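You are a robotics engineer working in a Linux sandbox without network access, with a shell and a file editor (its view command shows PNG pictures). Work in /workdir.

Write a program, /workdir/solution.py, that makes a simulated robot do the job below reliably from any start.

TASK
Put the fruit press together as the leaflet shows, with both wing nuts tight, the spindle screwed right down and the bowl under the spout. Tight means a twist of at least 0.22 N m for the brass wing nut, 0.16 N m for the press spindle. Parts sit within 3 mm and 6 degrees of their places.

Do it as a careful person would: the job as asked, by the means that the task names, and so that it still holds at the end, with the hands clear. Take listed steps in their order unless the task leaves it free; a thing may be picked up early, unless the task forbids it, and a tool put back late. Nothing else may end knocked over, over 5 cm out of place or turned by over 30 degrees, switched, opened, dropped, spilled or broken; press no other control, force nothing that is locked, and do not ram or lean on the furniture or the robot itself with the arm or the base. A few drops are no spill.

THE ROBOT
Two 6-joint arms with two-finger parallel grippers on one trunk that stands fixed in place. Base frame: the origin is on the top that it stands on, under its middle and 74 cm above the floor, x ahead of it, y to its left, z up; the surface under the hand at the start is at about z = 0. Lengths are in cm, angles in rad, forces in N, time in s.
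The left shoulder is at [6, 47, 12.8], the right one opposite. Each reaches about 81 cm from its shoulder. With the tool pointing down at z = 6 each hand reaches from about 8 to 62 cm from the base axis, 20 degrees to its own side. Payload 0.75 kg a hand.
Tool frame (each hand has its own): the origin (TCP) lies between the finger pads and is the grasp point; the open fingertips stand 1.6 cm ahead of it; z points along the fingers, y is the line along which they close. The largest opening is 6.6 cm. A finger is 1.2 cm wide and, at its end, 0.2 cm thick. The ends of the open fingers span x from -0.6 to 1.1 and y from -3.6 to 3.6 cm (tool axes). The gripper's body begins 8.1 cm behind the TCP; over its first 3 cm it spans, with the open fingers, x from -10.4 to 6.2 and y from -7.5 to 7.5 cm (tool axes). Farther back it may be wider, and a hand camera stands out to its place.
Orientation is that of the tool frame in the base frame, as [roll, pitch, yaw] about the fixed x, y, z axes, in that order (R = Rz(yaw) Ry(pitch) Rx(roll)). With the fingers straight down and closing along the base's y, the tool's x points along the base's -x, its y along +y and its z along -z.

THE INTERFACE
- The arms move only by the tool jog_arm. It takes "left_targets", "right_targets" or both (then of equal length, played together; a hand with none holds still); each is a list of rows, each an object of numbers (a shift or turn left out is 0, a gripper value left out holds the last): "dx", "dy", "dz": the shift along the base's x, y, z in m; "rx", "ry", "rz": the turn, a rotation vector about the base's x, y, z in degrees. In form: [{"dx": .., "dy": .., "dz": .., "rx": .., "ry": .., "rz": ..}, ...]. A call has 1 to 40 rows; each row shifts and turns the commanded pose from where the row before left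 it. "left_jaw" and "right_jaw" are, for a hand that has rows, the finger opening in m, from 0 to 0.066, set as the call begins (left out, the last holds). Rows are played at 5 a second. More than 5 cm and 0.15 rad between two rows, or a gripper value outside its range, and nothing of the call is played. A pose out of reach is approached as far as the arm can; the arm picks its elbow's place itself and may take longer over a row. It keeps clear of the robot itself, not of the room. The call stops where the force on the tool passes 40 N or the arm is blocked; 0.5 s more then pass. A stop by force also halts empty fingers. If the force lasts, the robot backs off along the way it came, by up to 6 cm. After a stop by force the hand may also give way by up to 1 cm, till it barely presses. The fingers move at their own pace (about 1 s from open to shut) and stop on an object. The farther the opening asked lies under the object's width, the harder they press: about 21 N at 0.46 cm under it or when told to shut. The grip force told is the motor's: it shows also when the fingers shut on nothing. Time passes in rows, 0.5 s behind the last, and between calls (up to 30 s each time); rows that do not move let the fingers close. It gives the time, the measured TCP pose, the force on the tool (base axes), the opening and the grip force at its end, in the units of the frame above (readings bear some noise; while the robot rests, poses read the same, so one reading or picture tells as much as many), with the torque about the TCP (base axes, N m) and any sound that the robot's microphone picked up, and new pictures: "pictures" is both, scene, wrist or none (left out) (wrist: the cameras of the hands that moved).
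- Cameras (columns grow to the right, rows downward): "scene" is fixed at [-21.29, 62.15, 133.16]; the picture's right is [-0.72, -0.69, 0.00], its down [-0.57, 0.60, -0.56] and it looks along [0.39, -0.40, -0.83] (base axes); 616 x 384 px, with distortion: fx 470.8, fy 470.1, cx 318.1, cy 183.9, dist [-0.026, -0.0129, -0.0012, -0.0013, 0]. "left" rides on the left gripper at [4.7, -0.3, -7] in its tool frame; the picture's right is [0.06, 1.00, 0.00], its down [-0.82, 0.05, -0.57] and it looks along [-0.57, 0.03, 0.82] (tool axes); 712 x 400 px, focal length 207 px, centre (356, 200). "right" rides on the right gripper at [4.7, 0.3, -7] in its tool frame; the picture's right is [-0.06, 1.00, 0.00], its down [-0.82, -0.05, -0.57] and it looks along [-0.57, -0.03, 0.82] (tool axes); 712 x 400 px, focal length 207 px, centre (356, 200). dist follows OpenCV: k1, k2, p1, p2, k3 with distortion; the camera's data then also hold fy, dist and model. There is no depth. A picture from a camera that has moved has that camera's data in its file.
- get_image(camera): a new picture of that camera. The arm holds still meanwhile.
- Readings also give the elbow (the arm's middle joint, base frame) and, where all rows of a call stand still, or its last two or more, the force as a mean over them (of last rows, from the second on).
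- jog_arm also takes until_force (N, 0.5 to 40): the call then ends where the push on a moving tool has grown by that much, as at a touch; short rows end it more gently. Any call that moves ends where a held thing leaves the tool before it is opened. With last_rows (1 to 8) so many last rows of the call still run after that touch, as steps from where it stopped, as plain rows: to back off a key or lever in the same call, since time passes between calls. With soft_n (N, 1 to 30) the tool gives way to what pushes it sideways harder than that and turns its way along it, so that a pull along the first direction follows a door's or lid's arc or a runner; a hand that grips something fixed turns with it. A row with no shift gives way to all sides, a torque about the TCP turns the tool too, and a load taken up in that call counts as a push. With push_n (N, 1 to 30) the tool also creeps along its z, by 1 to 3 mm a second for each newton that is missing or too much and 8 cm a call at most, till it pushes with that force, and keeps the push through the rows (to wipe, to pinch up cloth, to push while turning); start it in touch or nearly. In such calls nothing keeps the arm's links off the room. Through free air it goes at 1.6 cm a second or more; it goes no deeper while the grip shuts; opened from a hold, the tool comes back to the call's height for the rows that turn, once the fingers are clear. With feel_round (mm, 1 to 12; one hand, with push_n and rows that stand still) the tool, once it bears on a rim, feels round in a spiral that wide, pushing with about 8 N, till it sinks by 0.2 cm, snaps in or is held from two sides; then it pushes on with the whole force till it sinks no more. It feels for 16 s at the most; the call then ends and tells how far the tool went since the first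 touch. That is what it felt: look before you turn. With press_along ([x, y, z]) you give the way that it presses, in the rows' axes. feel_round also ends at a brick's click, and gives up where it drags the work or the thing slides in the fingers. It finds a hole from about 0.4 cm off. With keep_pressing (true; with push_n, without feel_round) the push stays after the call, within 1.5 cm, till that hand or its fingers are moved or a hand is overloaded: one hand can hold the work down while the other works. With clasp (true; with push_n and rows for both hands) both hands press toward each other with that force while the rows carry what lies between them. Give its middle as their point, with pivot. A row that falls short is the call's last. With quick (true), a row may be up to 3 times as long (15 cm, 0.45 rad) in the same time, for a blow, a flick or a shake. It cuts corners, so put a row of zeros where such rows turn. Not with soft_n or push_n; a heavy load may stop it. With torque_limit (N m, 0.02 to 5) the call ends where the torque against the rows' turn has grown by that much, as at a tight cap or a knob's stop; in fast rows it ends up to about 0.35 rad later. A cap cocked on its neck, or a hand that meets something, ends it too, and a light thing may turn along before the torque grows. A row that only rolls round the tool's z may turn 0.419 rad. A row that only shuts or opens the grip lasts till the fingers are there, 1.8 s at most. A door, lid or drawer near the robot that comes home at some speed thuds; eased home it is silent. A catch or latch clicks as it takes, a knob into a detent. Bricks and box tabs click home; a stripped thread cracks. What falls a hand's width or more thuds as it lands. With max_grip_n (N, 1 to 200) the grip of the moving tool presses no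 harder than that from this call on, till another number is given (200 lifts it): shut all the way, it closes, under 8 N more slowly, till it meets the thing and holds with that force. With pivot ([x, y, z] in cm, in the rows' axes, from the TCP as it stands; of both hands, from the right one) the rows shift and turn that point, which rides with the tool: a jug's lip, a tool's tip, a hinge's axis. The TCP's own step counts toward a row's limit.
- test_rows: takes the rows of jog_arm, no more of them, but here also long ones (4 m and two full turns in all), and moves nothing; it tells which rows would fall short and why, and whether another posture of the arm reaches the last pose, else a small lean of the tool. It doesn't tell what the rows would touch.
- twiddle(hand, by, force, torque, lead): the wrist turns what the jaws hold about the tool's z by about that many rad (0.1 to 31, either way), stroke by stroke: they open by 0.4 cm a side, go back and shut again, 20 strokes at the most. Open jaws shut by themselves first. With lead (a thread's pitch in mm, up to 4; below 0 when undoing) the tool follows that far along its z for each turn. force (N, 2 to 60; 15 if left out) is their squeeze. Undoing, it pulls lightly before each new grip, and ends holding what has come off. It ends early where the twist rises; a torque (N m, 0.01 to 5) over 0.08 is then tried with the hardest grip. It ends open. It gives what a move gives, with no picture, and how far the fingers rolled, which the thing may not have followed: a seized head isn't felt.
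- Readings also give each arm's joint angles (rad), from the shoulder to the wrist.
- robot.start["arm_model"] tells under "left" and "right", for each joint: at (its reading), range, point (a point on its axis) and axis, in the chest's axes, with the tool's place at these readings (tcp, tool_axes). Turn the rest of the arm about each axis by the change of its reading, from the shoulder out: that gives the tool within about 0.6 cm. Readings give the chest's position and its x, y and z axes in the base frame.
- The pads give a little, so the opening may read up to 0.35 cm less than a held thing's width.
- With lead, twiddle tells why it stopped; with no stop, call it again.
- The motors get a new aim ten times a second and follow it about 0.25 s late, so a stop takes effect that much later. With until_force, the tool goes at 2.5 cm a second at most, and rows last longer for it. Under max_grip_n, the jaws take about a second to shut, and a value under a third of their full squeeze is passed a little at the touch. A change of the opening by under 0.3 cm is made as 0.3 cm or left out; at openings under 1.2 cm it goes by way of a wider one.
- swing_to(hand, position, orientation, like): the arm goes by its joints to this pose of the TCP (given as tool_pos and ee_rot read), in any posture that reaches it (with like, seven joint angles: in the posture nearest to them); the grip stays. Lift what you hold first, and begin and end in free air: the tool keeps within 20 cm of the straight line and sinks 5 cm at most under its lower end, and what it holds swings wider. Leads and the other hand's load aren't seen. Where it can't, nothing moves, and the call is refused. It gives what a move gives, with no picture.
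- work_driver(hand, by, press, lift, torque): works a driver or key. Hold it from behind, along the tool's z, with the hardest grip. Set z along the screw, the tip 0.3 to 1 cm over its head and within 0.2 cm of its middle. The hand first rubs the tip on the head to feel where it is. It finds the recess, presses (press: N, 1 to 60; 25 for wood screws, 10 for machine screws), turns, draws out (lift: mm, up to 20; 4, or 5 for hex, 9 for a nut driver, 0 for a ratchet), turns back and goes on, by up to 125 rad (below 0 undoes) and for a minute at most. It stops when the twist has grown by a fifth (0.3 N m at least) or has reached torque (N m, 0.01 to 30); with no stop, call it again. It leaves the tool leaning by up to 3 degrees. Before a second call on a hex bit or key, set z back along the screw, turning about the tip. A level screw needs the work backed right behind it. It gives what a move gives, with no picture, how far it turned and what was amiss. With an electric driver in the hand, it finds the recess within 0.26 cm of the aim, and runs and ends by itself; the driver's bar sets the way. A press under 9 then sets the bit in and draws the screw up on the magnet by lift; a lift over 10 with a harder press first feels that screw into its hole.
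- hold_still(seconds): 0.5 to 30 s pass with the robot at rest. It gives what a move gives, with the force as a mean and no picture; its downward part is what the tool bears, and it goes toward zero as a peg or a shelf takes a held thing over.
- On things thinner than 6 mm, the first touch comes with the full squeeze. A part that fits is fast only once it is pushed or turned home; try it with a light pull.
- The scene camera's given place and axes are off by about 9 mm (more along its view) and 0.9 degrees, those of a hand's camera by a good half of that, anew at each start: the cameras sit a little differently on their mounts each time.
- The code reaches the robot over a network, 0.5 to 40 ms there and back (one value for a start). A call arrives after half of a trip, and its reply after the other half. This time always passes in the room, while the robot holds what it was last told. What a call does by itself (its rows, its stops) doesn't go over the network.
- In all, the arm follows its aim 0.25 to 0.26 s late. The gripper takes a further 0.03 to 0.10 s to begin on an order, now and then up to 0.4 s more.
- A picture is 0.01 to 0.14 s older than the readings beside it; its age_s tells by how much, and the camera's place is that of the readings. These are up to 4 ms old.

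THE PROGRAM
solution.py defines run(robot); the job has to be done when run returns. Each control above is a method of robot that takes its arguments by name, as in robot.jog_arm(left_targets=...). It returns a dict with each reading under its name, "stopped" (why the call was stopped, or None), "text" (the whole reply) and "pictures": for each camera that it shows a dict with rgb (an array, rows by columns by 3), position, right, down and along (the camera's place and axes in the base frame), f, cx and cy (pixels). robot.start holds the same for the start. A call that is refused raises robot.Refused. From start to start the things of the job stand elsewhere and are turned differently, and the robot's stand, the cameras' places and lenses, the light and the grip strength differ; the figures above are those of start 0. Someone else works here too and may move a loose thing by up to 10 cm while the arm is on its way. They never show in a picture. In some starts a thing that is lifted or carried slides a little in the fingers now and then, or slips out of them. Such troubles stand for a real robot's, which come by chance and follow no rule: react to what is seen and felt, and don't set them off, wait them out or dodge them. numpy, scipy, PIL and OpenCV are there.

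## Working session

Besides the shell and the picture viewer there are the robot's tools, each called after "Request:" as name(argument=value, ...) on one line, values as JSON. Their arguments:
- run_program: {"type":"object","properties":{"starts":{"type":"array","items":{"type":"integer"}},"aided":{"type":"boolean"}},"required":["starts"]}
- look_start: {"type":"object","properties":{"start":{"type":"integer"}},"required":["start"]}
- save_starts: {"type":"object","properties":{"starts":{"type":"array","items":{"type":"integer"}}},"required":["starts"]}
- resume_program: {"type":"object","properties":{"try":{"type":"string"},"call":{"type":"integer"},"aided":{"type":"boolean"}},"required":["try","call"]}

Start 0 reads:
t: 0.0
left_tool_pos: [27.64, 8.44, 29.89]
left_ee_rot: [3.124, -0.011, 3.135]
left_force: [0.7, -1.5, 1.1]
left_ft_torque: [0.04, -0.03, 0.04]
left_gripper_width: 6.6
left_finger_force: 0.1
left_joint angles: [1.059, 0.393, 0.0, 0.782, 0.002, 1.99, 1.051]
left_elbow: [14.29, 32.21, 38.21]
right_tool_pos: [26.15, -12.31, 32.21]
right_ee_rot: [-3.124, -0.01, -3.135]
right_force: [0.5, -1.2, 0.3]
right_ft_torque: [0.01, 0.03, -0.01]
right_gripper_width: 6.6
right_finger_force: 0.1
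right_joint angles: [1.044, 0.239, 0.0, 0.934, 0.002, 1.99, 1.037]
right_elbow: [12.48, -35.91, 40.51]
chest position: [-0.02, -0.01, 12.78]
chest axes: [[1.0, -0.0002, 0.0], [0.0002, 1.0, 0.0], [0.0, 0.0, 1.0]]
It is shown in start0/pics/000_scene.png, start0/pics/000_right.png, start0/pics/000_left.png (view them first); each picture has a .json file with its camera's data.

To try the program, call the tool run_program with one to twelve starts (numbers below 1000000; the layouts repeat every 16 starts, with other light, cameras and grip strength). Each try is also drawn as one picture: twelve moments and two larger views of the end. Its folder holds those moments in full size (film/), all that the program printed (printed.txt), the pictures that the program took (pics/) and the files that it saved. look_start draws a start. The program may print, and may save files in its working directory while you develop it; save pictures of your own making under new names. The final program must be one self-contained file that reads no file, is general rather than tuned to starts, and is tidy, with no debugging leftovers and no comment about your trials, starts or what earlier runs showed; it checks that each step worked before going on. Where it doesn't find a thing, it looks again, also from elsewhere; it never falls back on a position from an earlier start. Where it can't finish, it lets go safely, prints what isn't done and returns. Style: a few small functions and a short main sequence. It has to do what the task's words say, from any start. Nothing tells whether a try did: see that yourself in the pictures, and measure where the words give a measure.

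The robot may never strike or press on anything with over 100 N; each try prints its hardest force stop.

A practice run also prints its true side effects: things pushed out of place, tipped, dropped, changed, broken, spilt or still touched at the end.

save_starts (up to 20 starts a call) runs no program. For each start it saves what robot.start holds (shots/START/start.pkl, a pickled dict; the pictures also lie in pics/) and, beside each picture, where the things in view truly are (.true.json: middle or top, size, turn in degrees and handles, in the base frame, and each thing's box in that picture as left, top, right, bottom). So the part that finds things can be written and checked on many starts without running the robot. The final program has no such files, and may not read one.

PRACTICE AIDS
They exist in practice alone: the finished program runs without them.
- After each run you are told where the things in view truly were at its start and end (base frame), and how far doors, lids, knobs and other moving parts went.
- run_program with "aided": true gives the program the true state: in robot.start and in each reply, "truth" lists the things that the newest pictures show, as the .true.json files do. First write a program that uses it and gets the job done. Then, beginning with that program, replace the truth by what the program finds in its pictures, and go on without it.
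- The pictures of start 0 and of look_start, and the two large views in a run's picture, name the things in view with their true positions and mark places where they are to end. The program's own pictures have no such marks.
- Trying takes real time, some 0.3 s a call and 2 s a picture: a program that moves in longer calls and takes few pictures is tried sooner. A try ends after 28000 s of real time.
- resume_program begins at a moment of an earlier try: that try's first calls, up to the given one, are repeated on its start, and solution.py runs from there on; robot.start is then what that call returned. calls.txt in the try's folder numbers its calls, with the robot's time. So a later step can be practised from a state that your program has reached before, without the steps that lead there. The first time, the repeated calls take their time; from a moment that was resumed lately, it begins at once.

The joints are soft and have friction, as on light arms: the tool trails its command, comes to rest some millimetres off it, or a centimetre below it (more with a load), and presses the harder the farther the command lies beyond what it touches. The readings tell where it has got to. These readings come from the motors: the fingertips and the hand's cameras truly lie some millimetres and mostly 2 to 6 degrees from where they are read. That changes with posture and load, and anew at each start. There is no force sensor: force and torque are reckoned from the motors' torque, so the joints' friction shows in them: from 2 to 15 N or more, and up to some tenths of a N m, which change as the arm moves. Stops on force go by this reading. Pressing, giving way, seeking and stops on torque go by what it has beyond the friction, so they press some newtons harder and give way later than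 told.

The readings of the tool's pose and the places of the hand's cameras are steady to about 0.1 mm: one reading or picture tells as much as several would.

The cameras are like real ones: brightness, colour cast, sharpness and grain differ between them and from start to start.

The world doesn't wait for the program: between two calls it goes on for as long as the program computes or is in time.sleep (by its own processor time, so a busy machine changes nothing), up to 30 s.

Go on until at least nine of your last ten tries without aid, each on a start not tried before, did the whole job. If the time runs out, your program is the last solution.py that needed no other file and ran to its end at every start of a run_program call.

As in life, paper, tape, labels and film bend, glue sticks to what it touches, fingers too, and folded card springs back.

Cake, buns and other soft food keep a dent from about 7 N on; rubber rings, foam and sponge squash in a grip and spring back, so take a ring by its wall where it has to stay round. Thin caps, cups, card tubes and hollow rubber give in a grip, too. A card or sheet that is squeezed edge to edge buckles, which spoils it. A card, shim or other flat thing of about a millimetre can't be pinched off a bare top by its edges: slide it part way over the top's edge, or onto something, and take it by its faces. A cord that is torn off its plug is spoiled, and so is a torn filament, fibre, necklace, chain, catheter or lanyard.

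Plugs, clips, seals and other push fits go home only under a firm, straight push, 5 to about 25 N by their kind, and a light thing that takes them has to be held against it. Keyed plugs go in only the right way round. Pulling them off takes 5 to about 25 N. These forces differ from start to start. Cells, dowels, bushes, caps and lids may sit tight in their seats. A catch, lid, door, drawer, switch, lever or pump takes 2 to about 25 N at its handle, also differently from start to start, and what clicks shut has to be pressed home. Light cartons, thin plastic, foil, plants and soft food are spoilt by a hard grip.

```bash
cd /workdir; ls -laR . | head -50; cat start0/pics/*.json; nproc; free -g; python3 -c "import cv2, scipy, numpy; print(cv2.__version__, scipy.__version__, numpy.__version__)"
```

```text
.:
total 16
drwxr-xr-x  4 agent agent 4096 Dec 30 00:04 .
drwxr-xr-x 22 root  root  4096 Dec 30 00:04 ..
drwxr-xr-x  2 agent agent 4096 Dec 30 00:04 pics
drwxr-xr-x  3 agent agent 4096 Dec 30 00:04 start0

./pics:
total 8
drwxr-xr-x 2 agent agent 4096 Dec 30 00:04 .
drwxr-xr-x 4 agent agent 4096 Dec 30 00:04 ..

./start0:
total 12
drwxr-xr-x 3 agent agent 4096 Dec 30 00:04 .
drwxr-xr-x 4 agent agent 4096 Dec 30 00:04 ..
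drwxr-xr-x 2 agent agent 4096 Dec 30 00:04 pics

./start0/pics:
total 1216
drwxr-xr-x 2 agent agent   4096 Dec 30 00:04 .
drwxr-xr-x 3 agent agent   4096 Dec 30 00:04 ..
-rw-r--r-- 1 agent agent    194 Jan  1  1970 000_left.json
-rw-r--r-- 1 agent agent 414043 Jan  1  1970 000_left.png
-rw-r--r-- 1 agent agent    198 Jan  1  1970 000_right.json
-rw-r--r-- 1 agent agent 434448 Jan  1  1970 000_right.png
-rw-r--r-- 1 agent agent    277 Jan  1  1970 000_scene.json
-rw-r--r-- 1 agent agent 367140 Jan  1  1970 000_scene.png
{"position": [23.13, 8.13, 36.95], "right": [-0.0508, 0.9986, 0.0187], "down": [0.8234, 0.0313, 0.5665], "along": [0.5652, 0.0442, -0.8238], "f": 207.3, "cx": 356.0, "cy": 200.0, "age_s": 0.036}{"position": [21.49, -11.94, 39.28], "right": [0.0543, 0.9984, -0.0176], "down": [0.8231, -0.0348, 0.5669], "along": [0.5653, -0.0453, -0.8236], "f": 207.3, "cx": 356.0, "cy": 200.0, "age_s": 0.044}{"position": [-21.29, 62.15, 133.16], "right": [-0.723, -0.6908, 0.0], "down": [-0.5731, 0.5998, -0.5584], "along": [0.3857, -0.4037, -0.8296], "f": 470.8, "cx": 318.1, "cy": 183.9, "fy": 470.1, "dist": [-0.026, -0.0129, -0.0012, -0.0013, 0], "model": "radial", "age_s": 0.015}2
               total        used        free      shared  buff/cache   available
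Mem:               3           0           3           0           0           3
Swap:              0           0           0
4.12.0 1.16.1 2.3.5
```

View /workdir/start0/pics/000_scene.png

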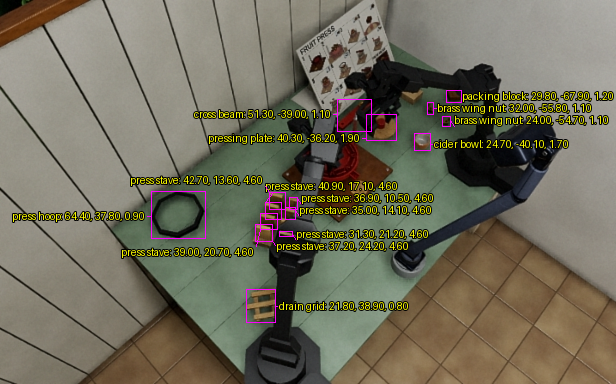

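View /workdir/start0/pics/000_left.png

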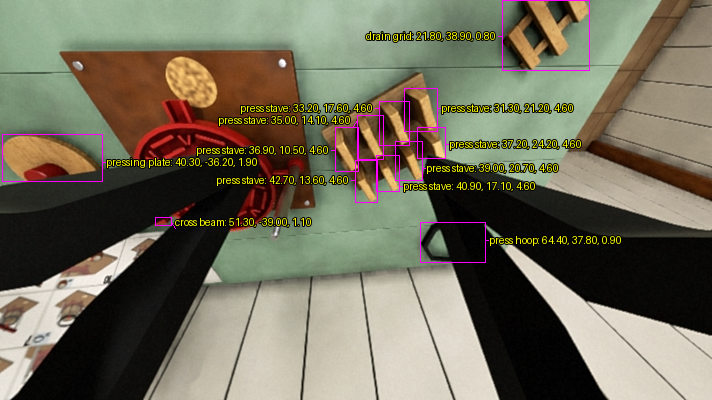

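View /workdir/start0/pics/000_right.png

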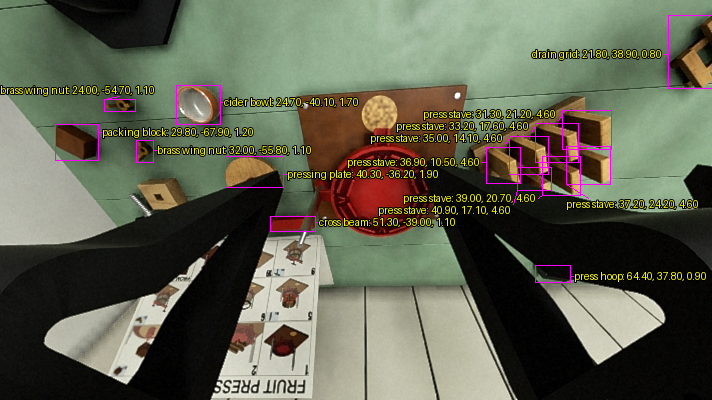

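Request:
save_starts(starts=[0,1,2,3,4,5,6,7,8,9,10,11,12,13,14,15])

```text
shots/0: start.pkl, pics/000_scene.true.json, pics/000_right.true.json, pics/000_left.true.json
shots/1: start.pkl, pics/000_scene.true.json, pics/000_right.true.json, pics/000_left.true.json
shots/2: start.pkl, pics/000_scene.true.json, pics/000_right.true.json, pics/000_left.true.json
shots/3: start.pkl, pics/000_scene.true.json, pics/000_right.true.json, pics/000_left.true.json
shots/4: start.pkl, pics/000_scene.true.json, pics/000_right.true.json, pics/000_left.true.json
shots/5: start.pkl, pics/000_scene.true.json, pics/000_right.true.json, pics/000_left.true.json
shots/6: start.pkl, pics/000_scene.true.json, pics/000_right.true.json, pics/000_left.true.json
shots/7: start.pkl, pics/000_scene.true.json, pics/000_right.true.json, pics/000_left.true.json
shots/8: start.pkl, pics/000_scene.true.json, pics/000_right.true.json, pics/000_left.true.json
shots/9: start.pkl, pics/000_scene.true.json, pics/000_right.true.json, pics/000_left.true.json
shots/10: start.pkl, pics/000_scene.true.json, pics/000_right.true.json, pics/000_left.true.json
shots/11: start.pkl, pics/000_scene.true.json, pics/000_right.true.json, pics/000_left.true.json
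shots/12: start.pkl, pics/000_scene.true.json, pics/000_right.true.json, pics/000_left.true.json
shots/13: start.pkl, pics/000_scene.true.json, pics/000_right.true.json, pics/000_left.true.json
shots/14: start.pkl, pics/000_scene.true.json, pics/000_right.true.json, pics/000_left.true.json
shots/15: start.pkl, pics/000_scene.true.json, pics/000_right.true.json, pics/000_left.true.json
```

```bash
cd /workdir; ls -R shots/0; cat shots/0/pics/*.true.json; echo; python3 -c "
import pickle
d=pickle.load(open('shots/0/start.pkl','rb'))
for k,v in d.items():
    if k=='pictures':
        for c,p in v.items(): print(c,{a:(b if a!='rgb' else b.shape) for a,b in p.items()})
    else: print(k,v)
"
```

```text
shots/0:
pics
start.pkl

shots/0/pics:
000_left.json
000_left.png
000_left.true.json
000_right.json
000_right.png
000_right.true.json
000_scene.json
000_scene.png
000_scene.true.json
{"time_s": 0.0, "things": [{"name": "press stave", "centre": [31.3, 21.2, 4.6], "size": [1.2, 4.4, 8.0], "yaw": -63.0, "tilt": 0, "foot_top_z": [0.6, 8.6], "box": [404, 88, 437, 131]}, {"name": "press stave", "centre": [33.2, 17.6, 4.6], "size": [1.2, 4.4, 8.0], "yaw": -63.0, "tilt": 0, "foot_top_z": [0.6, 8.6], "box": [379, 101, 409, 145]}, {"name": "press stave", "centre": [35.0, 14.1, 4.6], "size": [1.2, 4.4, 8.0], "yaw": -63.0, "tilt": 0, "foot_top_z": [0.6, 8.6], "box": [357, 115, 383, 159]}, {"name": "press stave", "centre": [36.9, 10.5, 4.6], "size": [1.2, 4.4, 8.0], "yaw": -63.0, "tilt": 0, "foot_top_z": [0.6, 8.6], "box": [335, 127, 358, 171]}, {"name": "press stave", "centre": [37.2, 24.2, 4.6], "size": [1.2, 4.4, 8.0], "yaw": -63.0, "tilt": 0, "foot_top_z": [0.6, 8.6], "box": [417, 127, 445, 158]}, {"name": "press stave", "centre": [39.0, 20.7, 4.6], "size": [1.2, 4.4, 8.0], "yaw": -63.0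, "tilt": 0, "foot_top_z": [0.6, 8.6], "box": [395, 141, 422, 180]}, {"name": "press stave", "centre": [40.9, 17.1, 4.6], "size": [1.2, 4.4, 8.0], "yaw": -63.0, "tilt": 0, "foot_top_z": [0.6, 8.6], "box": [376, 155, 399, 191]}, {"name": "press stave", "centre": [42.7, 13.6, 4.6], "size": [1.2, 4.4, 8.0], "yaw": -63.0, "tilt": 0, "foot_top_z": [0.6, 8.6], "box": [355, 160, 377, 202]}, {"name": "press hoop", "centre": [64.4, 37.8, 0.9], "size": [15.7, 15.7, 1.7], "yaw": 166.0, "tilt": 0, "foot_top_z": [0.0, 1.7], "box": [420, 222, 485, 262]}, {"name": "drain grid", "centre": [21.8, 38.9, 0.8], "size": [10.6, 8.8, 1.6], "yaw": -126.0, "tilt": 0, "foot_top_z": [0.0, 1.6], "box": [502, 0, 589, 70]}, {"name": "pressing plate", "centre": [40.3, -36.2, 1.9], "size": [11.6, 11.6, 3.8], "yaw": -7.0, "tilt": 0, "foot_top_z": [0.0, 3.8], "box": [2, 134, 102, 181]}, {"name": "packing block", "centre": [29.8, -67.9, 1.2], "size": [4.6, 4.6, 2.4], "yaw": -42.0, "tilt": 0, "foot_top_z": [0.0, 2.4]}, {"name": "cross beam", "centre": [51.3, -39.0, 1.1], "size": [27.0, 3.0, 2.2], "yaw": -88.0, "tilt": 0, "foot_top_z": [0.0, 2.2], "box": [155, 217, 171, 225]}, {"name": "cider bowl", "centre": [24.7, -40.1, 1.7], "size": [5.6, 5.6, 3.3], "yaw": -91.0, "tilt": 0, "foot_top_z": [0.0, 3.3]}, {"name": "brass wing nut", "centre": [24.0, -54.7, 1.1], "size": [4.4, 1.8, 2.1], "yaw": -91.0, "tilt": 0, "foot_top_z": [0.0, 2.1]}, {"name": "brass wing nut", "centre": [32.0, -55.8, 1.1], "size": [4.4, 1.8, 2.1], "yaw": 142.0, "tilt": 0, "foot_top_z": [0.0, 2.1]}]}{"time_s": 0.0, "things": [{"name": "press stave", "centre": [31.3, 21.2, 4.6], "size": [1.2, 4.4, 8.0], "yaw": -63.0, "tilt": 0, "foot_top_z": [0.6, 8.6], "box": [562, 110, 611, 149]}, {"name": "press stave", "centre": [33.2, 17.6, 4.6], "size":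 [1.2, 4.4, 8.0], "yaw": -63.0, "tilt": 0, "foot_top_z": [0.6, 8.6], "box": [535, 123, 578, 162]}, {"name": "press stave", "centre": [35.0, 14.1, 4.6], "size": [1.2, 4.4, 8.0], "yaw": -63.0, "tilt": 0, "foot_top_z": [0.6, 8.6], "box": [509, 136, 548, 174]}, {"name": "press stave", "centre": [36.9, 10.5, 4.6], "size": [1.2, 4.4, 8.0], "yaw": -63.0, "tilt": 0, "foot_top_z": [0.6, 8.6], "box": [486, 147, 520, 183]}, {"name": "press stave", "centre": [37.2, 24.2, 4.6], "size": [1.2, 4.4, 8.0], "yaw": -63.0, "tilt": 0, "foot_top_z": [0.6, 8.6], "box": [566, 146, 610, 184]}, {"name": "press stave", "centre": [39.0, 20.7, 4.6], "size": [1.2, 4.4, 8.0], "yaw": -63.0, "tilt": 0, "foot_top_z": [0.6, 8.6], "box": [542, 156, 580, 195]}, {"name": "press stave", "centre": [40.9, 17.1, 4.6], "size": [1.2, 4.4, 8.0], "yaw": -63.0, "tilt": 0, "foot_top_z": [0.6, 8.6], "box": [517, 167, 551, 190]}, {"name": "press stave", "centre": [42.7, 13.6, 4.6], "size": [1.2, 4.4, 8.0], "yaw": -63.0, "tilt": 0, "foot_top_z": [0.6, 8.6]}, {"name": "press hoop", "centre": [64.4, 37.8, 0.9], "size": [15.7, 15.7, 1.7], "yaw": 166.0, "tilt": 0, "foot_top_z": [0.0, 1.7], "box": [535, 265, 570, 282]}, {"name": "drain grid", "centre": [21.8, 38.9, 0.8], "size": [10.6, 8.8, 1.6], "yaw": -126.0, "tilt": 0, "foot_top_z": [0.0, 1.6], "box": [668, 15, 712, 88]}, {"name": "pressing plate", "centre": [40.3, -36.2, 1.9], "size": [11.6, 11.6, 3.8], "yaw": -7.0, "tilt": 0, "foot_top_z": [0.0, 3.8], "box": [225, 156, 283, 187]}, {"name": "packing block", "centre": [29.8, -67.9, 1.2], "size": [4.6, 4.6, 2.4], "yaw": -42.0, "tilt": 0, "foot_top_z": [0.0, 2.4], "box": [55, 124, 98, 160]}, {"name": "cross beam", "centre": [51.3, -39.0, 1.1], "size": [27.0, 3.0, 2.2], "yaw": -88.0, "tilt": 0, "foot_top_z": [0.0, 2.2], "box":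 [270, 216, 315, 231]}, {"name": "cider bowl", "centre": [24.7, -40.1, 1.7], "size": [5.6, 5.6, 3.3], "yaw": -91.0, "tilt": 0, "foot_top_z": [0.0, 3.3], "box": [176, 85, 220, 124]}, {"name": "brass wing nut", "centre": [24.0, -54.7, 1.1], "size": [4.4, 1.8, 2.1], "yaw": -91.0, "tilt": 0, "foot_top_z": [0.0, 2.1], "box": [104, 99, 135, 111]}, {"name": "brass wing nut", "centre": [32.0, -55.8, 1.1], "size": [4.4, 1.8, 2.1], "yaw": 142.0, "tilt": 0, "foot_top_z": [0.0, 2.1], "box": [136, 140, 153, 162]}]}{"time_s": 0.0, "things": [{"name": "press stave", "centre": [31.3, 21.2, 4.6], "size": [1.2, 4.4, 8.0], "yaw": -63.0, "tilt": 0, "foot_top_z": [0.6, 8.6], "box": [279, 231, 292, 236]}, {"name": "press stave", "centre": [33.2, 17.6, 4.6], "size": [1.2, 4.4, 8.0], "yaw": -63.0, "tilt": 0, "foot_top_z": [0.6, 8.6]}, {"name": "press stave", "centre": [35.0, 14.1, 4.6], "size": [1.2, 4.4, 8.0], "yaw": -63.0, "tilt": 0, "foot_top_z": [0.6, 8.6], "box": [285, 207, 295, 219]}, {"name": "press stave", "centre": [36.9, 10.5, 4.6], "size": [1.2, 4.4, 8.0], "yaw": -63.0, "tilt": 0, "foot_top_z": [0.6, 8.6], "box": [289, 197, 297, 209]}, {"name": "press stave", "centre": [37.2, 24.2, 4.6], "size": [1.2, 4.4, 8.0], "yaw": -63.0, "tilt": 0, "foot_top_z": [0.6, 8.6], "box": [255, 224, 272, 241]}, {"name": "press stave", "centre": [39.0, 20.7, 4.6], "size": [1.2, 4.4, 8.0], "yaw": -63.0, "tilt": 0, "foot_top_z": [0.6, 8.6], "box": [260, 213, 277, 229]}, {"name": "press stave", "centre": [40.9, 17.1, 4.6], "size": [1.2, 4.4, 8.0], "yaw": -63.0, "tilt": 0, "foot_top_z": [0.6, 8.6], "box": [265, 202, 281, 219]}, {"name": "press stave", "centre": [42.7, 13.6, 4.6], "size": [1.2, 4.4, 8.0], "yaw": -63.0, "tilt": 0, "foot_top_z": [0.6, 8.6], "box": [269, 192, 285, 209]}, {"name": "press hoop", "centre":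 [64.4, 37.8, 0.9], "size": [15.7, 15.7, 1.7], "yaw": 166.0, "tilt": 0, "foot_top_z": [0.0, 1.7], "box": [151, 191, 205, 238]}, {"name": "drain grid", "centre": [21.8, 38.9, 0.8], "size": [10.6, 8.8, 1.6], "yaw": -126.0, "tilt": 0, "foot_top_z": [0.0, 1.6], "box": [246, 289, 275, 322]}, {"name": "pressing plate", "centre": [40.3, -36.2, 1.9], "size": [11.6, 11.6, 3.8], "yaw": -7.0, "tilt": 0, "foot_top_z": [0.0, 3.8], "box": [366, 114, 396, 140]}, {"name": "packing block", "centre": [29.8, -67.9, 1.2], "size": [4.6, 4.6, 2.4], "yaw": -42.0, "tilt": 0, "foot_top_z": [0.0, 2.4], "box": [446, 90, 461, 102]}, {"name": "cross beam", "centre": [51.3, -39.0, 1.1], "size": [27.0, 3.0, 2.2], "yaw": -88.0, "tilt": 0, "foot_top_z": [0.0, 2.2], "box": [337, 99, 371, 131]}, {"name": "cider bowl", "centre": [24.7, -40.1, 1.7], "size": [5.6, 5.6, 3.3], "yaw": -91.0, "tilt": 0, "foot_top_z": [0.0, 3.3], "box": [414, 133, 430, 150]}, {"name": "brass wing nut", "centre": [24.0, -54.7, 1.1], "size": [4.4, 1.8, 2.1], "yaw": -91.0, "tilt": 0, "foot_top_z": [0.0, 2.1], "box": [442, 116, 450, 126]}, {"name": "brass wing nut", "centre": [32.0, -55.8, 1.1], "size": [4.4, 1.8, 2.1], "yaw": 142.0, "tilt": 0, "foot_top_z": [0.0, 2.1], "box": [427, 102, 433, 114]}]}
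stopped None
text t: 0.0
left_tool_pos: [27.64, 8.44, 29.89]
left_ee_rot: [3.124, -0.011, 3.135]
left_force: [0.7, -1.5, 1.1]
left_ft_torque: [0.04, -0.03, 0.04]
left_gripper_width: 6.6
left_finger_force: 0.1
left_joint angles: [1.059, 0.393, 0.0, 0.782, 0.002, 1.99, 1.051]
left_elbow: [14.29, 32.21, 38.21]
right_tool_pos: [26.15, -12.31, 32.21]
right_ee_rot: [-3.124, -0.01, -3.135]
right_force: [0.5, -1.2, 0.3]
right_ft_torque: [0.01, 0.03, -0.01]
right_gripper_width: 6.6
right_finger_force: 0.1
right_joint angles: [1.044, 0.239, 0.0, 0.934, 0.002, 1.99, 1.037]
right_elbow: [12.48, -35.91, 40.51]
chest position: [-0.02, -0.01, 12.78]
chest axes: [[1.0, -0.0002, 0.0], [0.0002, 1.0, 0.0], [0.0, 0.0, 1.0]]
t 0.0
left_tool_pos [27.64, 8.44, 29.89]
left_ee_rot [3.124, -0.011, 3.135]
left_force [0.7, -1.5, 1.1]
left_ft_torque [0.04, -0.03, 0.04]
left_gripper_width 6.6
left_finger_force 0.1
left_joint angles [1.059, 0.393, 0.0, 0.782, 0.002, 1.99, 1.051]
left_elbow [14.29, 32.21, 38.21]
right_tool_pos [26.15, -12.31, 32.21]
right_ee_rot [-3.124, -0.01, -3.135]
right_force [0.5, -1.2, 0.3]
right_ft_torque [0.01, 0.03, -0.01]
right_gripper_width 6.6
right_finger_force 0.1
right_joint angles [1.044, 0.239, 0.0, 0.934, 0.002, 1.99, 1.037]
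right_elbow [12.48, -35.91, 40.51]
chest position [-0.02, -0.01, 12.78]
chest axes [[1.0, -0.0002, 0.0], [0.0002, 1.0, 0.0], [0.0, 0.0, 1.0]]
scene {'position': array([-21.29,  62.15, 133.16]), 'right': array([-0.723 , -0.6908,  0.    ]), 'down': array([-0.5731,  0.5998, -0.5584]), 'along': array([ 0.3857, -0.4037, -0.8296]), 'f': 470.8, 'cx': 318.1, 'cy': 183.9, 'fy': 470.1, 'dist': array([-0.026 , -0.0129, -0.0012, -0.0013,  0.    ]), 'model': 'radial', 'age_s': 0.015, 'rgb': (384, 616, 3)}
right {'position': array([ 21.49, -11.94,  39.28]), 'right': array([ 0.0543,  0.9984, -0.0176]), 'down': array([ 0.8231, -0.0348,  0.5669]), 'along': array([ 0.5653, -0.0453, -0.8236]), 'f': 207.3, 'cx': 356.0, 'cy': 200.0, 'age_s': 0.044, 'rgb': (400, 712, 3)}
left {'position': array([23.13,  8.13, 36.95]), 'right': array([-0.0508,  0.9986,  0.0187]), 'down': array([0.8234, 0.0313, 0.5665]), 'along': array([ 0.5652,  0.0442, -0.8238]), 'f': 207.3, 'cx': 356.0, 'cy': 200.0, 'age_s': 0.036, 'rgb': (400, 712, 3)}
arm_model {'left': {'at': [1.05889, 0.39252, 0.0, 0.78103, 0.00175, 1.98968, 1.05139], 'range': [[-3.05433, 3.05433], [-1.81514, 1.22173], [0.0, 0.0], [0.03491, 3.10669], [-3.05433, 3.05433], [-1.8326, 2.19911], [-3.05433, 3.05433]], 'point': [[6.0, 47.0, -4.8], [6.0, 47.0, 0.0], [6.0, 47.0, 0.0], [14.32, 32.2, 25.45], [23.35, 16.12, 33.18], [27.87, 8.08, 37.05], [27.74, 8.27, 26.58]], 'axis': [[0.0, 0.0, -1.0], [0.8718, 0.4899, 0.0], [0.0, 0.0, 0.0], [0.8718, 0.4899, 0.0], [-0.4517, 0.8039, -0.3869], [0.8721, 0.4893, -0.0015], [0.0119, -0.0181, 0.9998]], 'slides': [False, False, False, False, False, False, False], 'tcp': [27.64, 8.44, 17.08], 'tool_axes': [[-0.9999, 0.0074, 0.0113], [0.0076, 0.9998, 0.018], [-0.0111, 0.0181, -0.9998]]}, 'right': {'at': [1.04423, 0.23876, 0.0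, 0.9334, 0.0014, 1.98968, 1.0369], 'range': [[-3.05433, 3.05433], [-1.81514, 1.22173], [0.0, 0.0], [0.03491, 3.10669], [-3.05433, 3.05433], [-1.8326, 2.19911], [-3.05433, 3.05433]], 'point': [[6.0, -47.0, -4.8], [6.0, -47.0, 0.0], [6.0, -47.0, 0.0], [12.47, -35.86, 27.74], [21.74, -19.93, 35.51], [26.37, -11.96, 39.39], [26.25, -12.13, 28.91]], 'axis': [[0.0, 0.0, 1.0], [-0.8646, 0.5025, 0.0], [0.0, 0.0, 0.0], [-0.8646, 0.5025, 0.0], [0.4631, 0.7968, 0.3881], [-0.8648, 0.5021, 0.0012], [-0.0112, -0.0169, -0.9998]], 'slides': [False, False, False, False, False, False, False], 'tcp': [26.15, -12.3, 19.42], 'tool_axes': [[-0.9999, -0.007, 0.0105], [-0.0072, 0.9998, -0.0168], [-0.0104, -0.0169, -0.9998]]}}
```

```bash
cd /workdir; mkdir -p v; cat > vz.py <<'EOF'
import sys, cv2
# crop and enlarge: file x0 y0 x1 y1 scale out
f=sys.argv[1]; x0,y0,x1,y1=map(int,sys.argv[2:6]); s=float(sys.argv[6]); out=sys.argv[7]
im=cv2.imread(f)[y0:y1,x0:x1]
cv2.imwrite(out,cv2.resize(im,None,fx=s,fy=s,interpolation=cv2.INTER_CUBIC))
EOF
python3 vz.py shots/0/pics/000_scene.png 90 0 560 384 3 v/a.png
python3 - <<'EOF'
import json,glob
for s in range(16):
    d=json.load(open(f'/workdir/shots/{s}/pics/000_scene.true.json'))
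    print('---',s)
    st=[t for t in d['things'] if t['name']=='press stave']
    print('staves',len(st),st[0]['size'],st[0]['yaw'],[t['centre'][:2] for t in st], st[0]['foot_top_z'])
    for t in d['things']:
        if t['name']!='press stave': print('  ',t['name'],t['centre'],t['size'],t['yaw'],t['tilt'],{k:v for k,v in t.items() if k not in('name','centre','size','yaw','tilt','box','foot_top_z')})
EOF
```

```text
--- 0
staves 8 [1.2, 4.4, 8.0] -63.0 [[31.3, 21.2], [33.2, 17.6], [35.0, 14.1], [36.9, 10.5], [37.2, 24.2], [39.0, 20.7], [40.9, 17.1], [42.7, 13.6]] [0.6, 8.6]
   press hoop [64.4, 37.8, 0.9] [15.7, 15.7, 1.7] 166.0 0 {}
   drain grid [21.8, 38.9, 0.8] [10.6, 8.8, 1.6] -126.0 0 {}
   pressing plate [40.3, -36.2, 1.9] [11.6, 11.6, 3.8] -7.0 0 {}
   packing block [29.8, -67.9, 1.2] [4.6, 4.6, 2.4] -42.0 0 {}
   cross beam [51.3, -39.0, 1.1] [27.0, 3.0, 2.2] -88.0 0 {}
   cider bowl [24.7, -40.1, 1.7] [5.6, 5.6, 3.3] -91.0 0 {}
   brass wing nut [24.0, -54.7, 1.1] [4.4, 1.8, 2.1] -91.0 0 {}
   brass wing nut [32.0, -55.8, 1.1] [4.4, 1.8, 2.1] 142.0 0 {}
--- 1
staves 8 [1.2, 4.4, 8.0] -105.0 [[42.4, 32.4], [41.4, 28.5], [40.3, 24.7], [39.3, 20.8], [48.7, 30.7], [47.7, 26.9], [46.7, 23.0], [45.7, 19.1]] [0.6, 8.6]
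   press hoop [47.1, 50.9, 0.9] [15.7, 15.7, 1.7] -51.0 0 {}
   drain grid [18.1, 26.7, 0.8] [10.6, 8.8, 1.6] -98.0 0 {}
   pressing plate [32.1, -23.4, 1.9] [11.6, 11.6, 3.8] -95.0 0 {}
   packing block [18.3, -36.0, 1.2] [4.6, 4.6, 2.4] 93.0 0 {}
   cross beam [46.8, -31.1, 1.1] [27.0, 3.0, 2.2] -88.0 0 {}
   cider bowl [12.2, -13.3, 1.7] [5.6, 5.6, 3.3] 104.0 0 {}
   brass wing nut [24.4, -41.3, 1.1] [4.4, 1.8, 2.1] 131.0 0 {}
   brass wing nut [30.7, -56.7, 1.1] [4.4, 1.8, 2.1] 124.0 0 {}
--- 2
staves 8 [1.2, 4.4, 8.0] -110.0 [[36.8, 38.8], [35.4, 35.1], [34.1, 31.3], [32.7, 27.5], [43.0, 36.6], [41.7, 32.8], [40.3, 29.1], [38.9, 25.3]] [0.6, 8.6]
   press hoop [51.0, 56.9, 0.9] [15.7, 15.7, 1.7] 123.0 0 {}
   drain grid [19.1, 28.5, 0.8] [10.6, 8.8, 1.6] 27.0 0 {}
   pressing plate [58.0, 6.1, 1.9] [11.6, 11.6, 3.8] -151.0 0 {}
   packing block [9.5, -30.6, 1.2] [4.6, 4.6, 2.4] 104.0 0 {}
   cross beam [46.8, -29.1, 1.1] [27.0, 3.0, 2.2] -94.0 0 {}
   cider bowl [28.6, -22.6, 1.7] [5.6, 5.6, 3.3] 17.0 0 {}
   brass wing nut [16.7, -34.9, 1.1] [4.4, 1.8, 2.1] -137.0 0 {}
   brass wing nut [30.5, -49.2, 1.1] [4.4, 1.8, 2.1] -40.0 0 {}
--- 3
staves 8 [1.2, 4.4, 8.0] -99.0 [[42.9, 42.6], [42.3, 38.6], [41.7, 34.7], [41.0, 30.7], [49.5, 41.5], [48.8, 37.5], [48.2, 33.6], [47.5, 29.7]] [0.6, 8.6]
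   press hoop [58.6, 59.9, 0.9] [15.7, 15.7, 1.7] 134.0 0 {}
   drain grid [22.7, 41.4, 0.8] [10.6, 8.8, 1.6] 126.0 0 {}
   pressing plate [39.8, -13.4, 1.9] [11.6, 11.6, 3.8] 19.0 0 {}
   packing block [21.5, -20.4, 1.2] [4.6, 4.6, 2.4] 4.0 0 {}
   cross beam [51.7, -25.7, 1.1] [27.0, 3.0, 2.2] -90.0 0 {}
   cider bowl [23.4, -11.4, 1.7] [5.6, 5.6, 3.3] -138.0 0 {}
   brass wing nut [31.6, -32.4, 1.1] [4.4, 1.8, 2.1] -25.0 0 {}
   brass wing nut [18.7, -34.2, 1.1] [4.4, 1.8, 2.1] 20.0 0 {}
--- 4
staves 8 [1.2, 4.4, 8.0] -83.0 [[45.9, 31.1], [46.4, 27.1], [46.9, 23.2], [47.3, 19.2], [52.5, 31.9], [52.9, 27.9], [53.4, 23.9], [53.9, 20.0]] [0.6, 8.6]
   press hoop [51.1, 47.8, 0.9] [15.7, 15.7, 1.7] -171.0 0 {}
   drain grid [30.2, 25.6, 0.8] [10.6, 8.8, 1.6] -137.0 0 {}
   pressing plate [35.8, -27.1, 1.9] [11.6, 11.6, 3.8] 166.0 0 {}
   packing block [16.7, -13.3, 1.2] [4.6, 4.6, 2.4] 50.0 0 {}
   cross beam [50.8, -33.4, 1.1] [27.0, 3.0, 2.2] -94.0 0 {}
   cider bowl [19.8, -29.4, 1.7] [5.6, 5.6, 3.3] 9.0 0 {}
   brass wing nut [29.6, -39.6, 1.1] [4.4, 1.8, 2.1] -76.0 0 {}
   brass wing nut [34.2, -41.4, 1.1] [4.4, 1.8, 2.1] 91.0 0 {}
--- 5
staves 8 [1.2, 4.4, 8.0] -74.0 [[36.2, 33.6], [37.3, 29.7], [38.4, 25.9], [39.5, 22.0], [42.5, 35.4], [43.6, 31.5], [44.7, 27.7], [45.8, 23.9]] [0.6, 8.6]
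   press hoop [63.0, 48.1, 0.9] [15.7, 15.7, 1.7] 108.0 0 {}
   drain grid [37.9, 51.2, 0.8] [10.6, 8.8, 1.6] 55.0 0 {}
   pressing plate [36.0, -28.5, 1.9] [11.6, 11.6, 3.8] -137.0 0 {}
   packing block [16.4, -17.6, 1.2] [4.6, 4.6, 2.4] -66.0 0 {}
   cross beam [49.6, -36.7, 1.1] [27.0, 3.0, 2.2] 81.0 0 {}
   cider bowl [7.5, -21.4, 1.7] [5.6, 5.6, 3.3] 150.0 0 {}
   brass wing nut [20.8, -32.1, 1.1] [4.4, 1.8, 2.1] -69.0 0 {}
   brass wing nut [24.2, -54.0, 1.1] [4.4, 1.8, 2.1] 11.0 0 {}
--- 6
staves 8 [1.2, 4.4, 8.0] -95.0 [[42.3, 43.7], [41.9, 39.7], [41.5, 35.7], [41.2, 31.7], [48.8, 43.1], [48.5, 39.1], [48.1, 35.1], [47.8, 31.2]] [0.6, 8.6]
   press hoop [32.9, 60.2, 0.9] [15.7, 15.7, 1.7] -87.0 0 {}
   drain grid [23.8, 42.9, 0.8] [10.6, 8.8, 1.6] -28.0 0 {}
   pressing plate [40.9, -13.0, 1.9] [11.6, 11.6, 3.8] -176.0 0 {}
   packing block [25.3, -23.6, 1.2] [4.6, 4.6, 2.4] 125.0 0 {}
   cross beam [51.0, -22.0, 1.1] [27.0, 3.0, 2.2] -90.0 0 {}
   cider bowl [22.8, -6.1, 1.7] [5.6, 5.6, 3.3] 46.0 0 {}
   brass wing nut [28.3, -16.0, 1.1] [4.4, 1.8, 2.1] 19.0 0 {}
   brass wing nut [25.3, -34.4, 1.1] [4.4, 1.8, 2.1] 40.0 0 {}
--- 7
staves 8 [1.2, 4.4, 8.0] -96.0 [[40.6, 46.7], [40.2, 42.7], [39.8, 38.8], [39.3, 34.8], [47.2, 46.0], [46.8, 42.0], [46.3, 38.1], [45.9, 34.1]] [0.6, 8.6]
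   press hoop [14.2, 26.0, 0.9] [15.7, 15.7, 1.7] 179.0 0 {}
   drain grid [21.5, 54.9, 0.8] [10.6, 8.8, 1.6] -42.0 0 {}
   pressing plate [42.3, -16.1, 1.9] [11.6, 11.6, 3.8] -95.0 0 {}
   packing block [24.6, -50.1, 1.2] [4.6, 4.6, 2.4] -135.0 0 {}
   cross beam [51.8, -23.1, 1.1] [27.0, 3.0, 2.2] -90.0 0 {}
   cider bowl [30.0, -16.8, 1.7] [5.6, 5.6, 3.3] -110.0 0 {}
   brass wing nut [42.0, -26.7, 1.1] [4.4, 1.8, 2.1] 76.0 0 {}
   brass wing nut [27.9, -37.8, 1.1] [4.4, 1.8, 2.1] 128.0 0 {}
--- 8
staves 8 [1.2, 4.4, 8.0] -87.0 [[37.8, 20.8], [38.0, 16.9], [38.2, 12.9], [38.4, 8.9], [44.4, 21.2], [44.6, 17.2], [44.8, 13.2], [45.0, 9.2]] [0.6, 8.6]
   press hoop [55.1, 36.4, 0.9] [15.7, 15.7, 1.7] -22.0 0 {}
   drain grid [19.3, 26.4, 0.8] [10.6, 8.8, 1.6] -139.0 0 {}
   pressing plate [16.7, -27.7, 1.9] [11.6, 11.6, 3.8] 45.0 0 {}
   packing block [32.2, -69.8, 1.2] [4.6, 4.6, 2.4] 92.0 0 {}
   cross beam [50.7, -39.5, 1.1] [27.0, 3.0, 2.2] -85.0 0 {}
   cider bowl [28.6, -44.0, 1.7] [5.6, 5.6, 3.3] 179.0 0 {}
   brass wing nut [34.7, -53.7, 1.1] [4.4, 1.8, 2.1] -133.0 0 {}
   brass wing nut [51.9, -67.4, 1.1] [4.4, 1.8, 2.1] 87.0 0 {}
--- 9
staves 8 [1.2, 4.4, 8.0] -88.0 [[37.8, 31.2], [37.9, 27.2], [38.0, 23.2], [38.1, 19.2], [44.4, 31.4], [44.5, 27.4], [44.6, 23.4], [44.7, 19.4]] [0.6, 8.6]
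   press hoop [56.1, 48.7, 0.9] [15.7, 15.7, 1.7] 38.0 0 {}
   drain grid [18.7, 35.1, 0.8] [10.6, 8.8, 1.6] -127.0 0 {}
   pressing plate [39.5, -24.7, 1.9] [11.6, 11.6, 3.8] -68.0 0 {}
   packing block [19.6, -33.2, 1.2] [4.6, 4.6, 2.4] -90.0 0 {}
   cross beam [51.7, -31.7, 1.1] [27.0, 3.0, 2.2] -94.0 0 {}
   cider bowl [22.2, -19.9, 1.7] [5.6, 5.6, 3.3] -90.0 0 {}
   brass wing nut [43.4, -36.4, 1.1] [4.4, 1.8, 2.1] 100.0 0 {}
   brass wing nut [35.3, -56.0, 1.1] [4.4, 1.8, 2.1] -49.0 0 {}
--- 10
staves 8 [1.2, 4.4, 8.0] -57.0 [[33.7, 25.9], [35.8, 22.6], [38.0, 19.2], [40.1, 15.8], [39.2, 29.5], [41.4, 26.1], [43.5, 22.8], [45.7, 19.4]] [0.6, 8.6]
   press hoop [7.5, 20.1, 0.9] [15.7, 15.7, 1.7] -9.0 0 {}
   drain grid [31.6, 50.0, 0.8] [10.6, 8.8, 1.6] 37.0 0 {}
   pressing plate [29.1, -29.5, 1.9] [11.6, 11.6, 3.8] -107.0 0 {}
   packing block [28.2, -62.2, 1.2] [4.6, 4.6, 2.4] -178.0 0 {}
   cross beam [46.8, -35.7, 1.1] [27.0, 3.0, 2.2] -92.0 0 {}
   cider bowl [8.0, -29.0, 1.7] [5.6, 5.6, 3.3] 0.0 0 {}
   brass wing nut [19.4, -33.7, 1.1] [4.4, 1.8, 2.1] 90.0 0 {}
   press spindle [29.9, -52.4, 3.6] [8.4, 2.2, 7.2] -55.0 0 {}
--- 11
staves 8 [1.2, 4.4, 8.0] -87.0 [[33.3, 35.3], [33.5, 31.3], [33.7, 27.3], [33.9, 23.3], [39.9, 35.6], [40.1, 31.6], [40.3, 27.6], [40.5, 23.6]] [0.6, 8.6]
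   press hoop [42.8, 53.8, 0.9] [15.7, 15.7, 1.7] -172.0 0 {}
   drain grid [8.7, 21.8, 0.8] [10.6, 8.8, 1.6] -171.0 0 {}
   pressing plate [33.0, -16.1, 1.9] [11.6, 11.6, 3.8] -144.0 0 {}
   packing block [39.7, -32.3, 1.2] [4.6, 4.6, 2.4] -95.0 0 {}
   cross beam [45.9, -25.8, 1.1] [27.0, 3.0, 2.2] -89.0 0 {}
   cider bowl [13.9, -20.7, 1.7] [5.6, 5.6, 3.3] -84.0 0 {}
   brass wing nut [21.6, -28.1, 1.1] [4.4, 1.8, 2.1] -15.0 0 {}
   brass wing nut [17.5, -37.5, 1.1] [4.4, 1.8, 2.1] -132.0 0 {}
--- 12
staves 8 [1.2, 4.4, 8.0] -86.0 [[33.1, 32.3], [33.4, 28.4], [33.7, 24.4], [33.9, 20.4], [39.7, 32.8], [40.0, 28.8], [40.2, 24.8], [40.5, 20.8]] [0.6, 8.6]
   press hoop [57.3, 35.6, 0.9] [15.7, 15.7, 1.7] -93.0 0 {}
   drain grid [34.0, 44.0, 0.8] [10.6, 8.8, 1.6] 103.0 0 {}
   pressing plate [39.4, -27.9, 1.9] [11.6, 11.6, 3.8] -86.0 0 {}
   packing block [21.3, -22.9, 1.2] [4.6, 4.6, 2.4] -167.0 0 {}
   cross beam [50.4, -32.1, 1.1] [27.0, 3.0, 2.2] -87.0 0 {}
   cider bowl [13.5, -27.4, 1.7] [5.6, 5.6, 3.3] 105.0 0 {}
   brass wing nut [25.0, -34.3, 1.1] [4.4, 1.8, 2.1] 95.0 0 {}
   brass wing nut [22.3, -44.8, 1.1] [4.4, 1.8, 2.1] 25.0 0 {}
--- 13
staves 8 [1.2, 4.4, 8.0] -119.0 [[42.1, 40.6], [40.1, 37.1], [38.1, 33.6], [36.2, 30.1], [47.8, 37.4], [45.9, 33.9], [43.9, 30.4], [41.9, 26.9]] [0.6, 8.6]
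   press hoop [47.6, 56.7, 0.9] [15.7, 15.7, 1.7] 171.0 0 {}
   drain grid [25.0, 58.7, 0.8] [10.6, 8.8, 1.6] 137.0 0 {}
   pressing plate [54.5, 10.4, 1.9] [11.6, 11.6, 3.8] 13.0 0 {}
   packing block [10.8, -23.3, 1.2] [4.6, 4.6, 2.4] 42.0 0 {}
   cross beam [39.7, -24.5, 1.1] [27.0, 3.0, 2.2] -87.0 0 {}
   cider bowl [7.6, -8.6, 1.7] [5.6, 5.6, 3.3] -169.0 0 {}
   brass wing nut [17.8, -27.7, 1.1] [4.4, 1.8, 2.1] -72.0 0 {}
   brass wing nut [21.0, -51.7, 1.1] [4.4, 1.8, 2.1] -162.0 0 {}
--- 14
staves 8 [1.2, 4.4, 8.0] -115.0 [[52.3, 44.5], [50.6, 40.9], [48.9, 37.3], [47.3, 33.6], [58.3, 41.7], [56.6, 38.1], [54.9, 34.5], [53.2, 30.9]] [0.6, 8.6]
   press hoop [52.7, 61.2, 0.9] [15.7, 15.7, 1.7] 63.0 0 {}
   drain grid [16.3, 28.8, 0.8] [10.6, 8.8, 1.6] 175.0 0 {}
   pressing plate [61.1, 15.0, 1.9] [11.6, 11.6, 3.8] -32.0 0 {}
   packing block [14.5, -33.5, 1.2] [4.6, 4.6, 2.4] 30.0 0 {}
   cross beam [48.4, -26.4, 1.1] [27.0, 3.0, 2.2] -93.0 0 {}
   cider bowl [14.9, -12.4, 1.7] [5.6, 5.6, 3.3] -90.0 0 {}
   brass wing nut [25.6, -19.4, 1.1] [4.4, 1.8, 2.1] -1.0 0 {}
   brass wing nut [39.2, -52.3, 1.1] [4.4, 1.8, 2.1] -155.0 0 {}
--- 15
staves 8 [1.2, 4.4, 8.0] -129.0 [[53.7, 35.1], [51.2, 31.9], [48.7, 28.8], [46.2, 25.7], [58.9, 30.9], [56.4, 27.8], [53.9, 24.7], [51.4, 21.6]] [0.6, 8.6]
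   press hoop [50.6, 51.9, 0.9] [15.7, 15.7, 1.7] 139.0 0 {}
   drain grid [24.0, 38.5, 0.8] [10.6, 8.8, 1.6] 90.0 0 {}
   pressing plate [39.2, -20.4, 1.9] [11.6, 11.6, 3.8] -96.0 0 {}
   packing block [28.1, -51.6, 1.2] [4.6, 4.6, 2.4] 47.0 0 {}
   cross beam [45.0, -44.8, 1.1] [27.0, 3.0, 2.2] -98.0 0 {}
   cider bowl [25.5, -16.1, 1.7] [5.6, 5.6, 3.3] -129.0 0 {}
   brass wing nut [3.3, -25.0, 1.1] [4.4, 1.8, 2.1] 4.0 0 {}
   brass wing nut [19.8, -38.2, 1.1] [4.4, 1.8, 2.1] 122.0 0 {}
```

View /workdir/v/a.png

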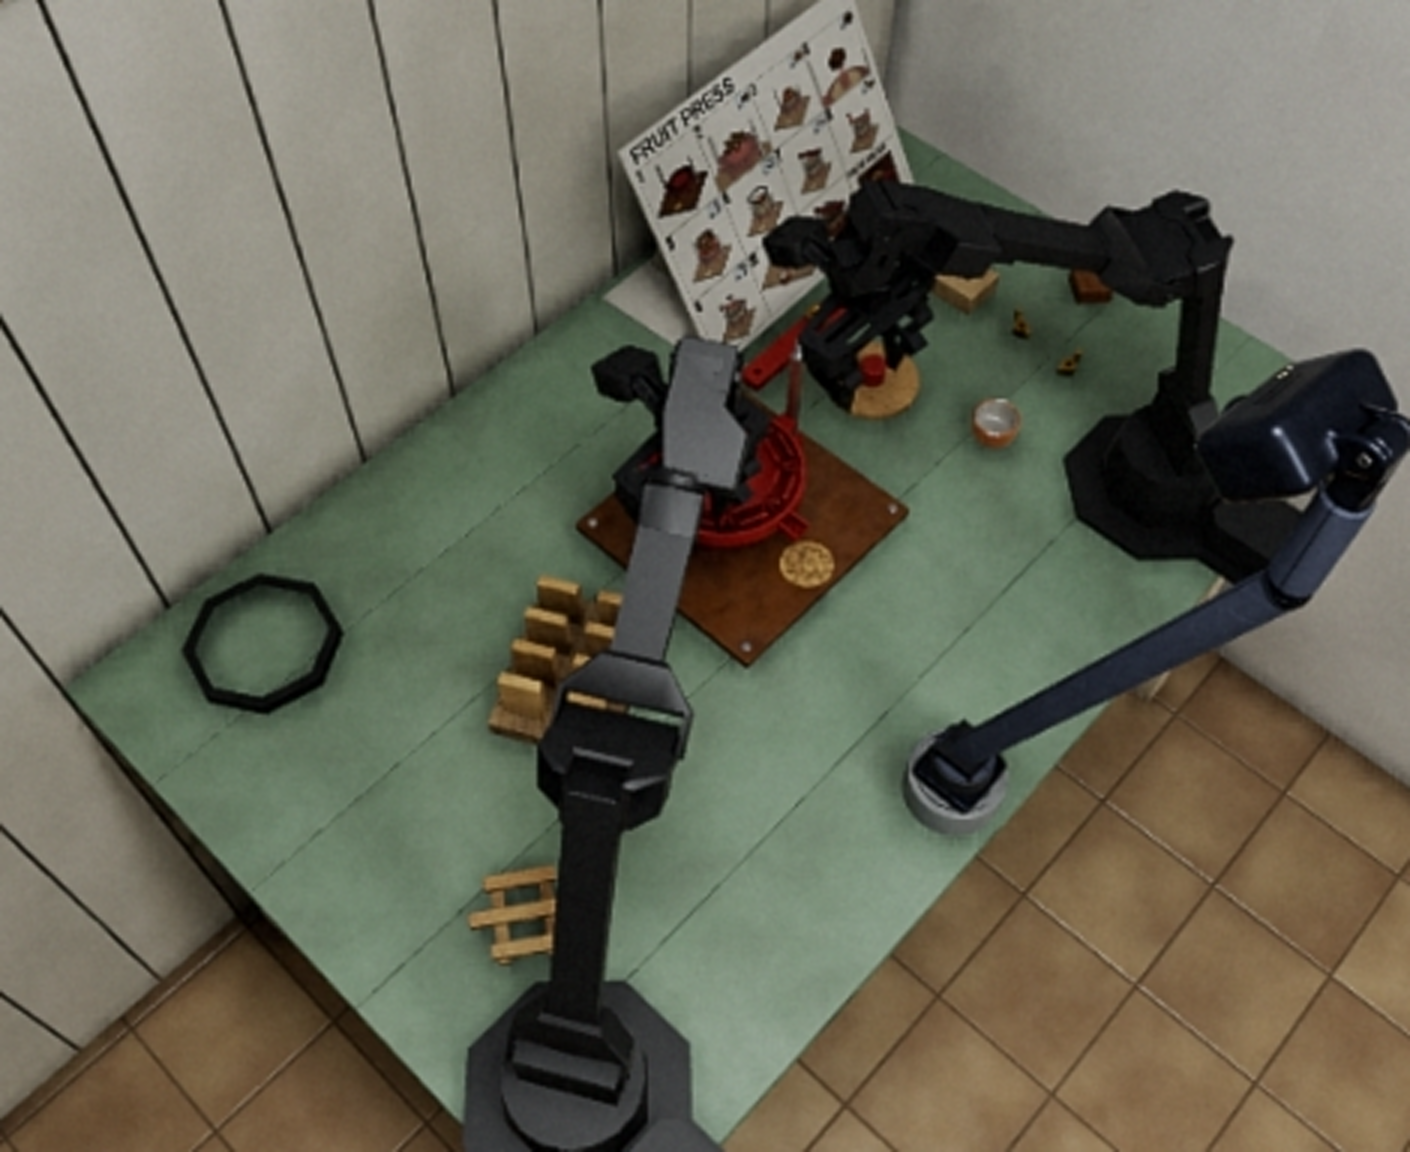

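```bash
cd /workdir; python3 - <<'EOF'
import cv2, numpy as np
for k in range(2):
    ims=[]
    for s in range(8*k,8*k+8):
        im=cv2.imread(f'shots/{s}/pics/000_scene.png')[0:384,90:560].copy()
        cv2.putText(im,str(s),(5,20),0,0.7,(0,0,255),2)
        ims.append(im)
    m=np.vstack([np.hstack(ims[:4]),np.hstack(ims[4:])])
    cv2.imwrite(f'v/m{k}.png',m)
EOF
```

```text
(no output)
```

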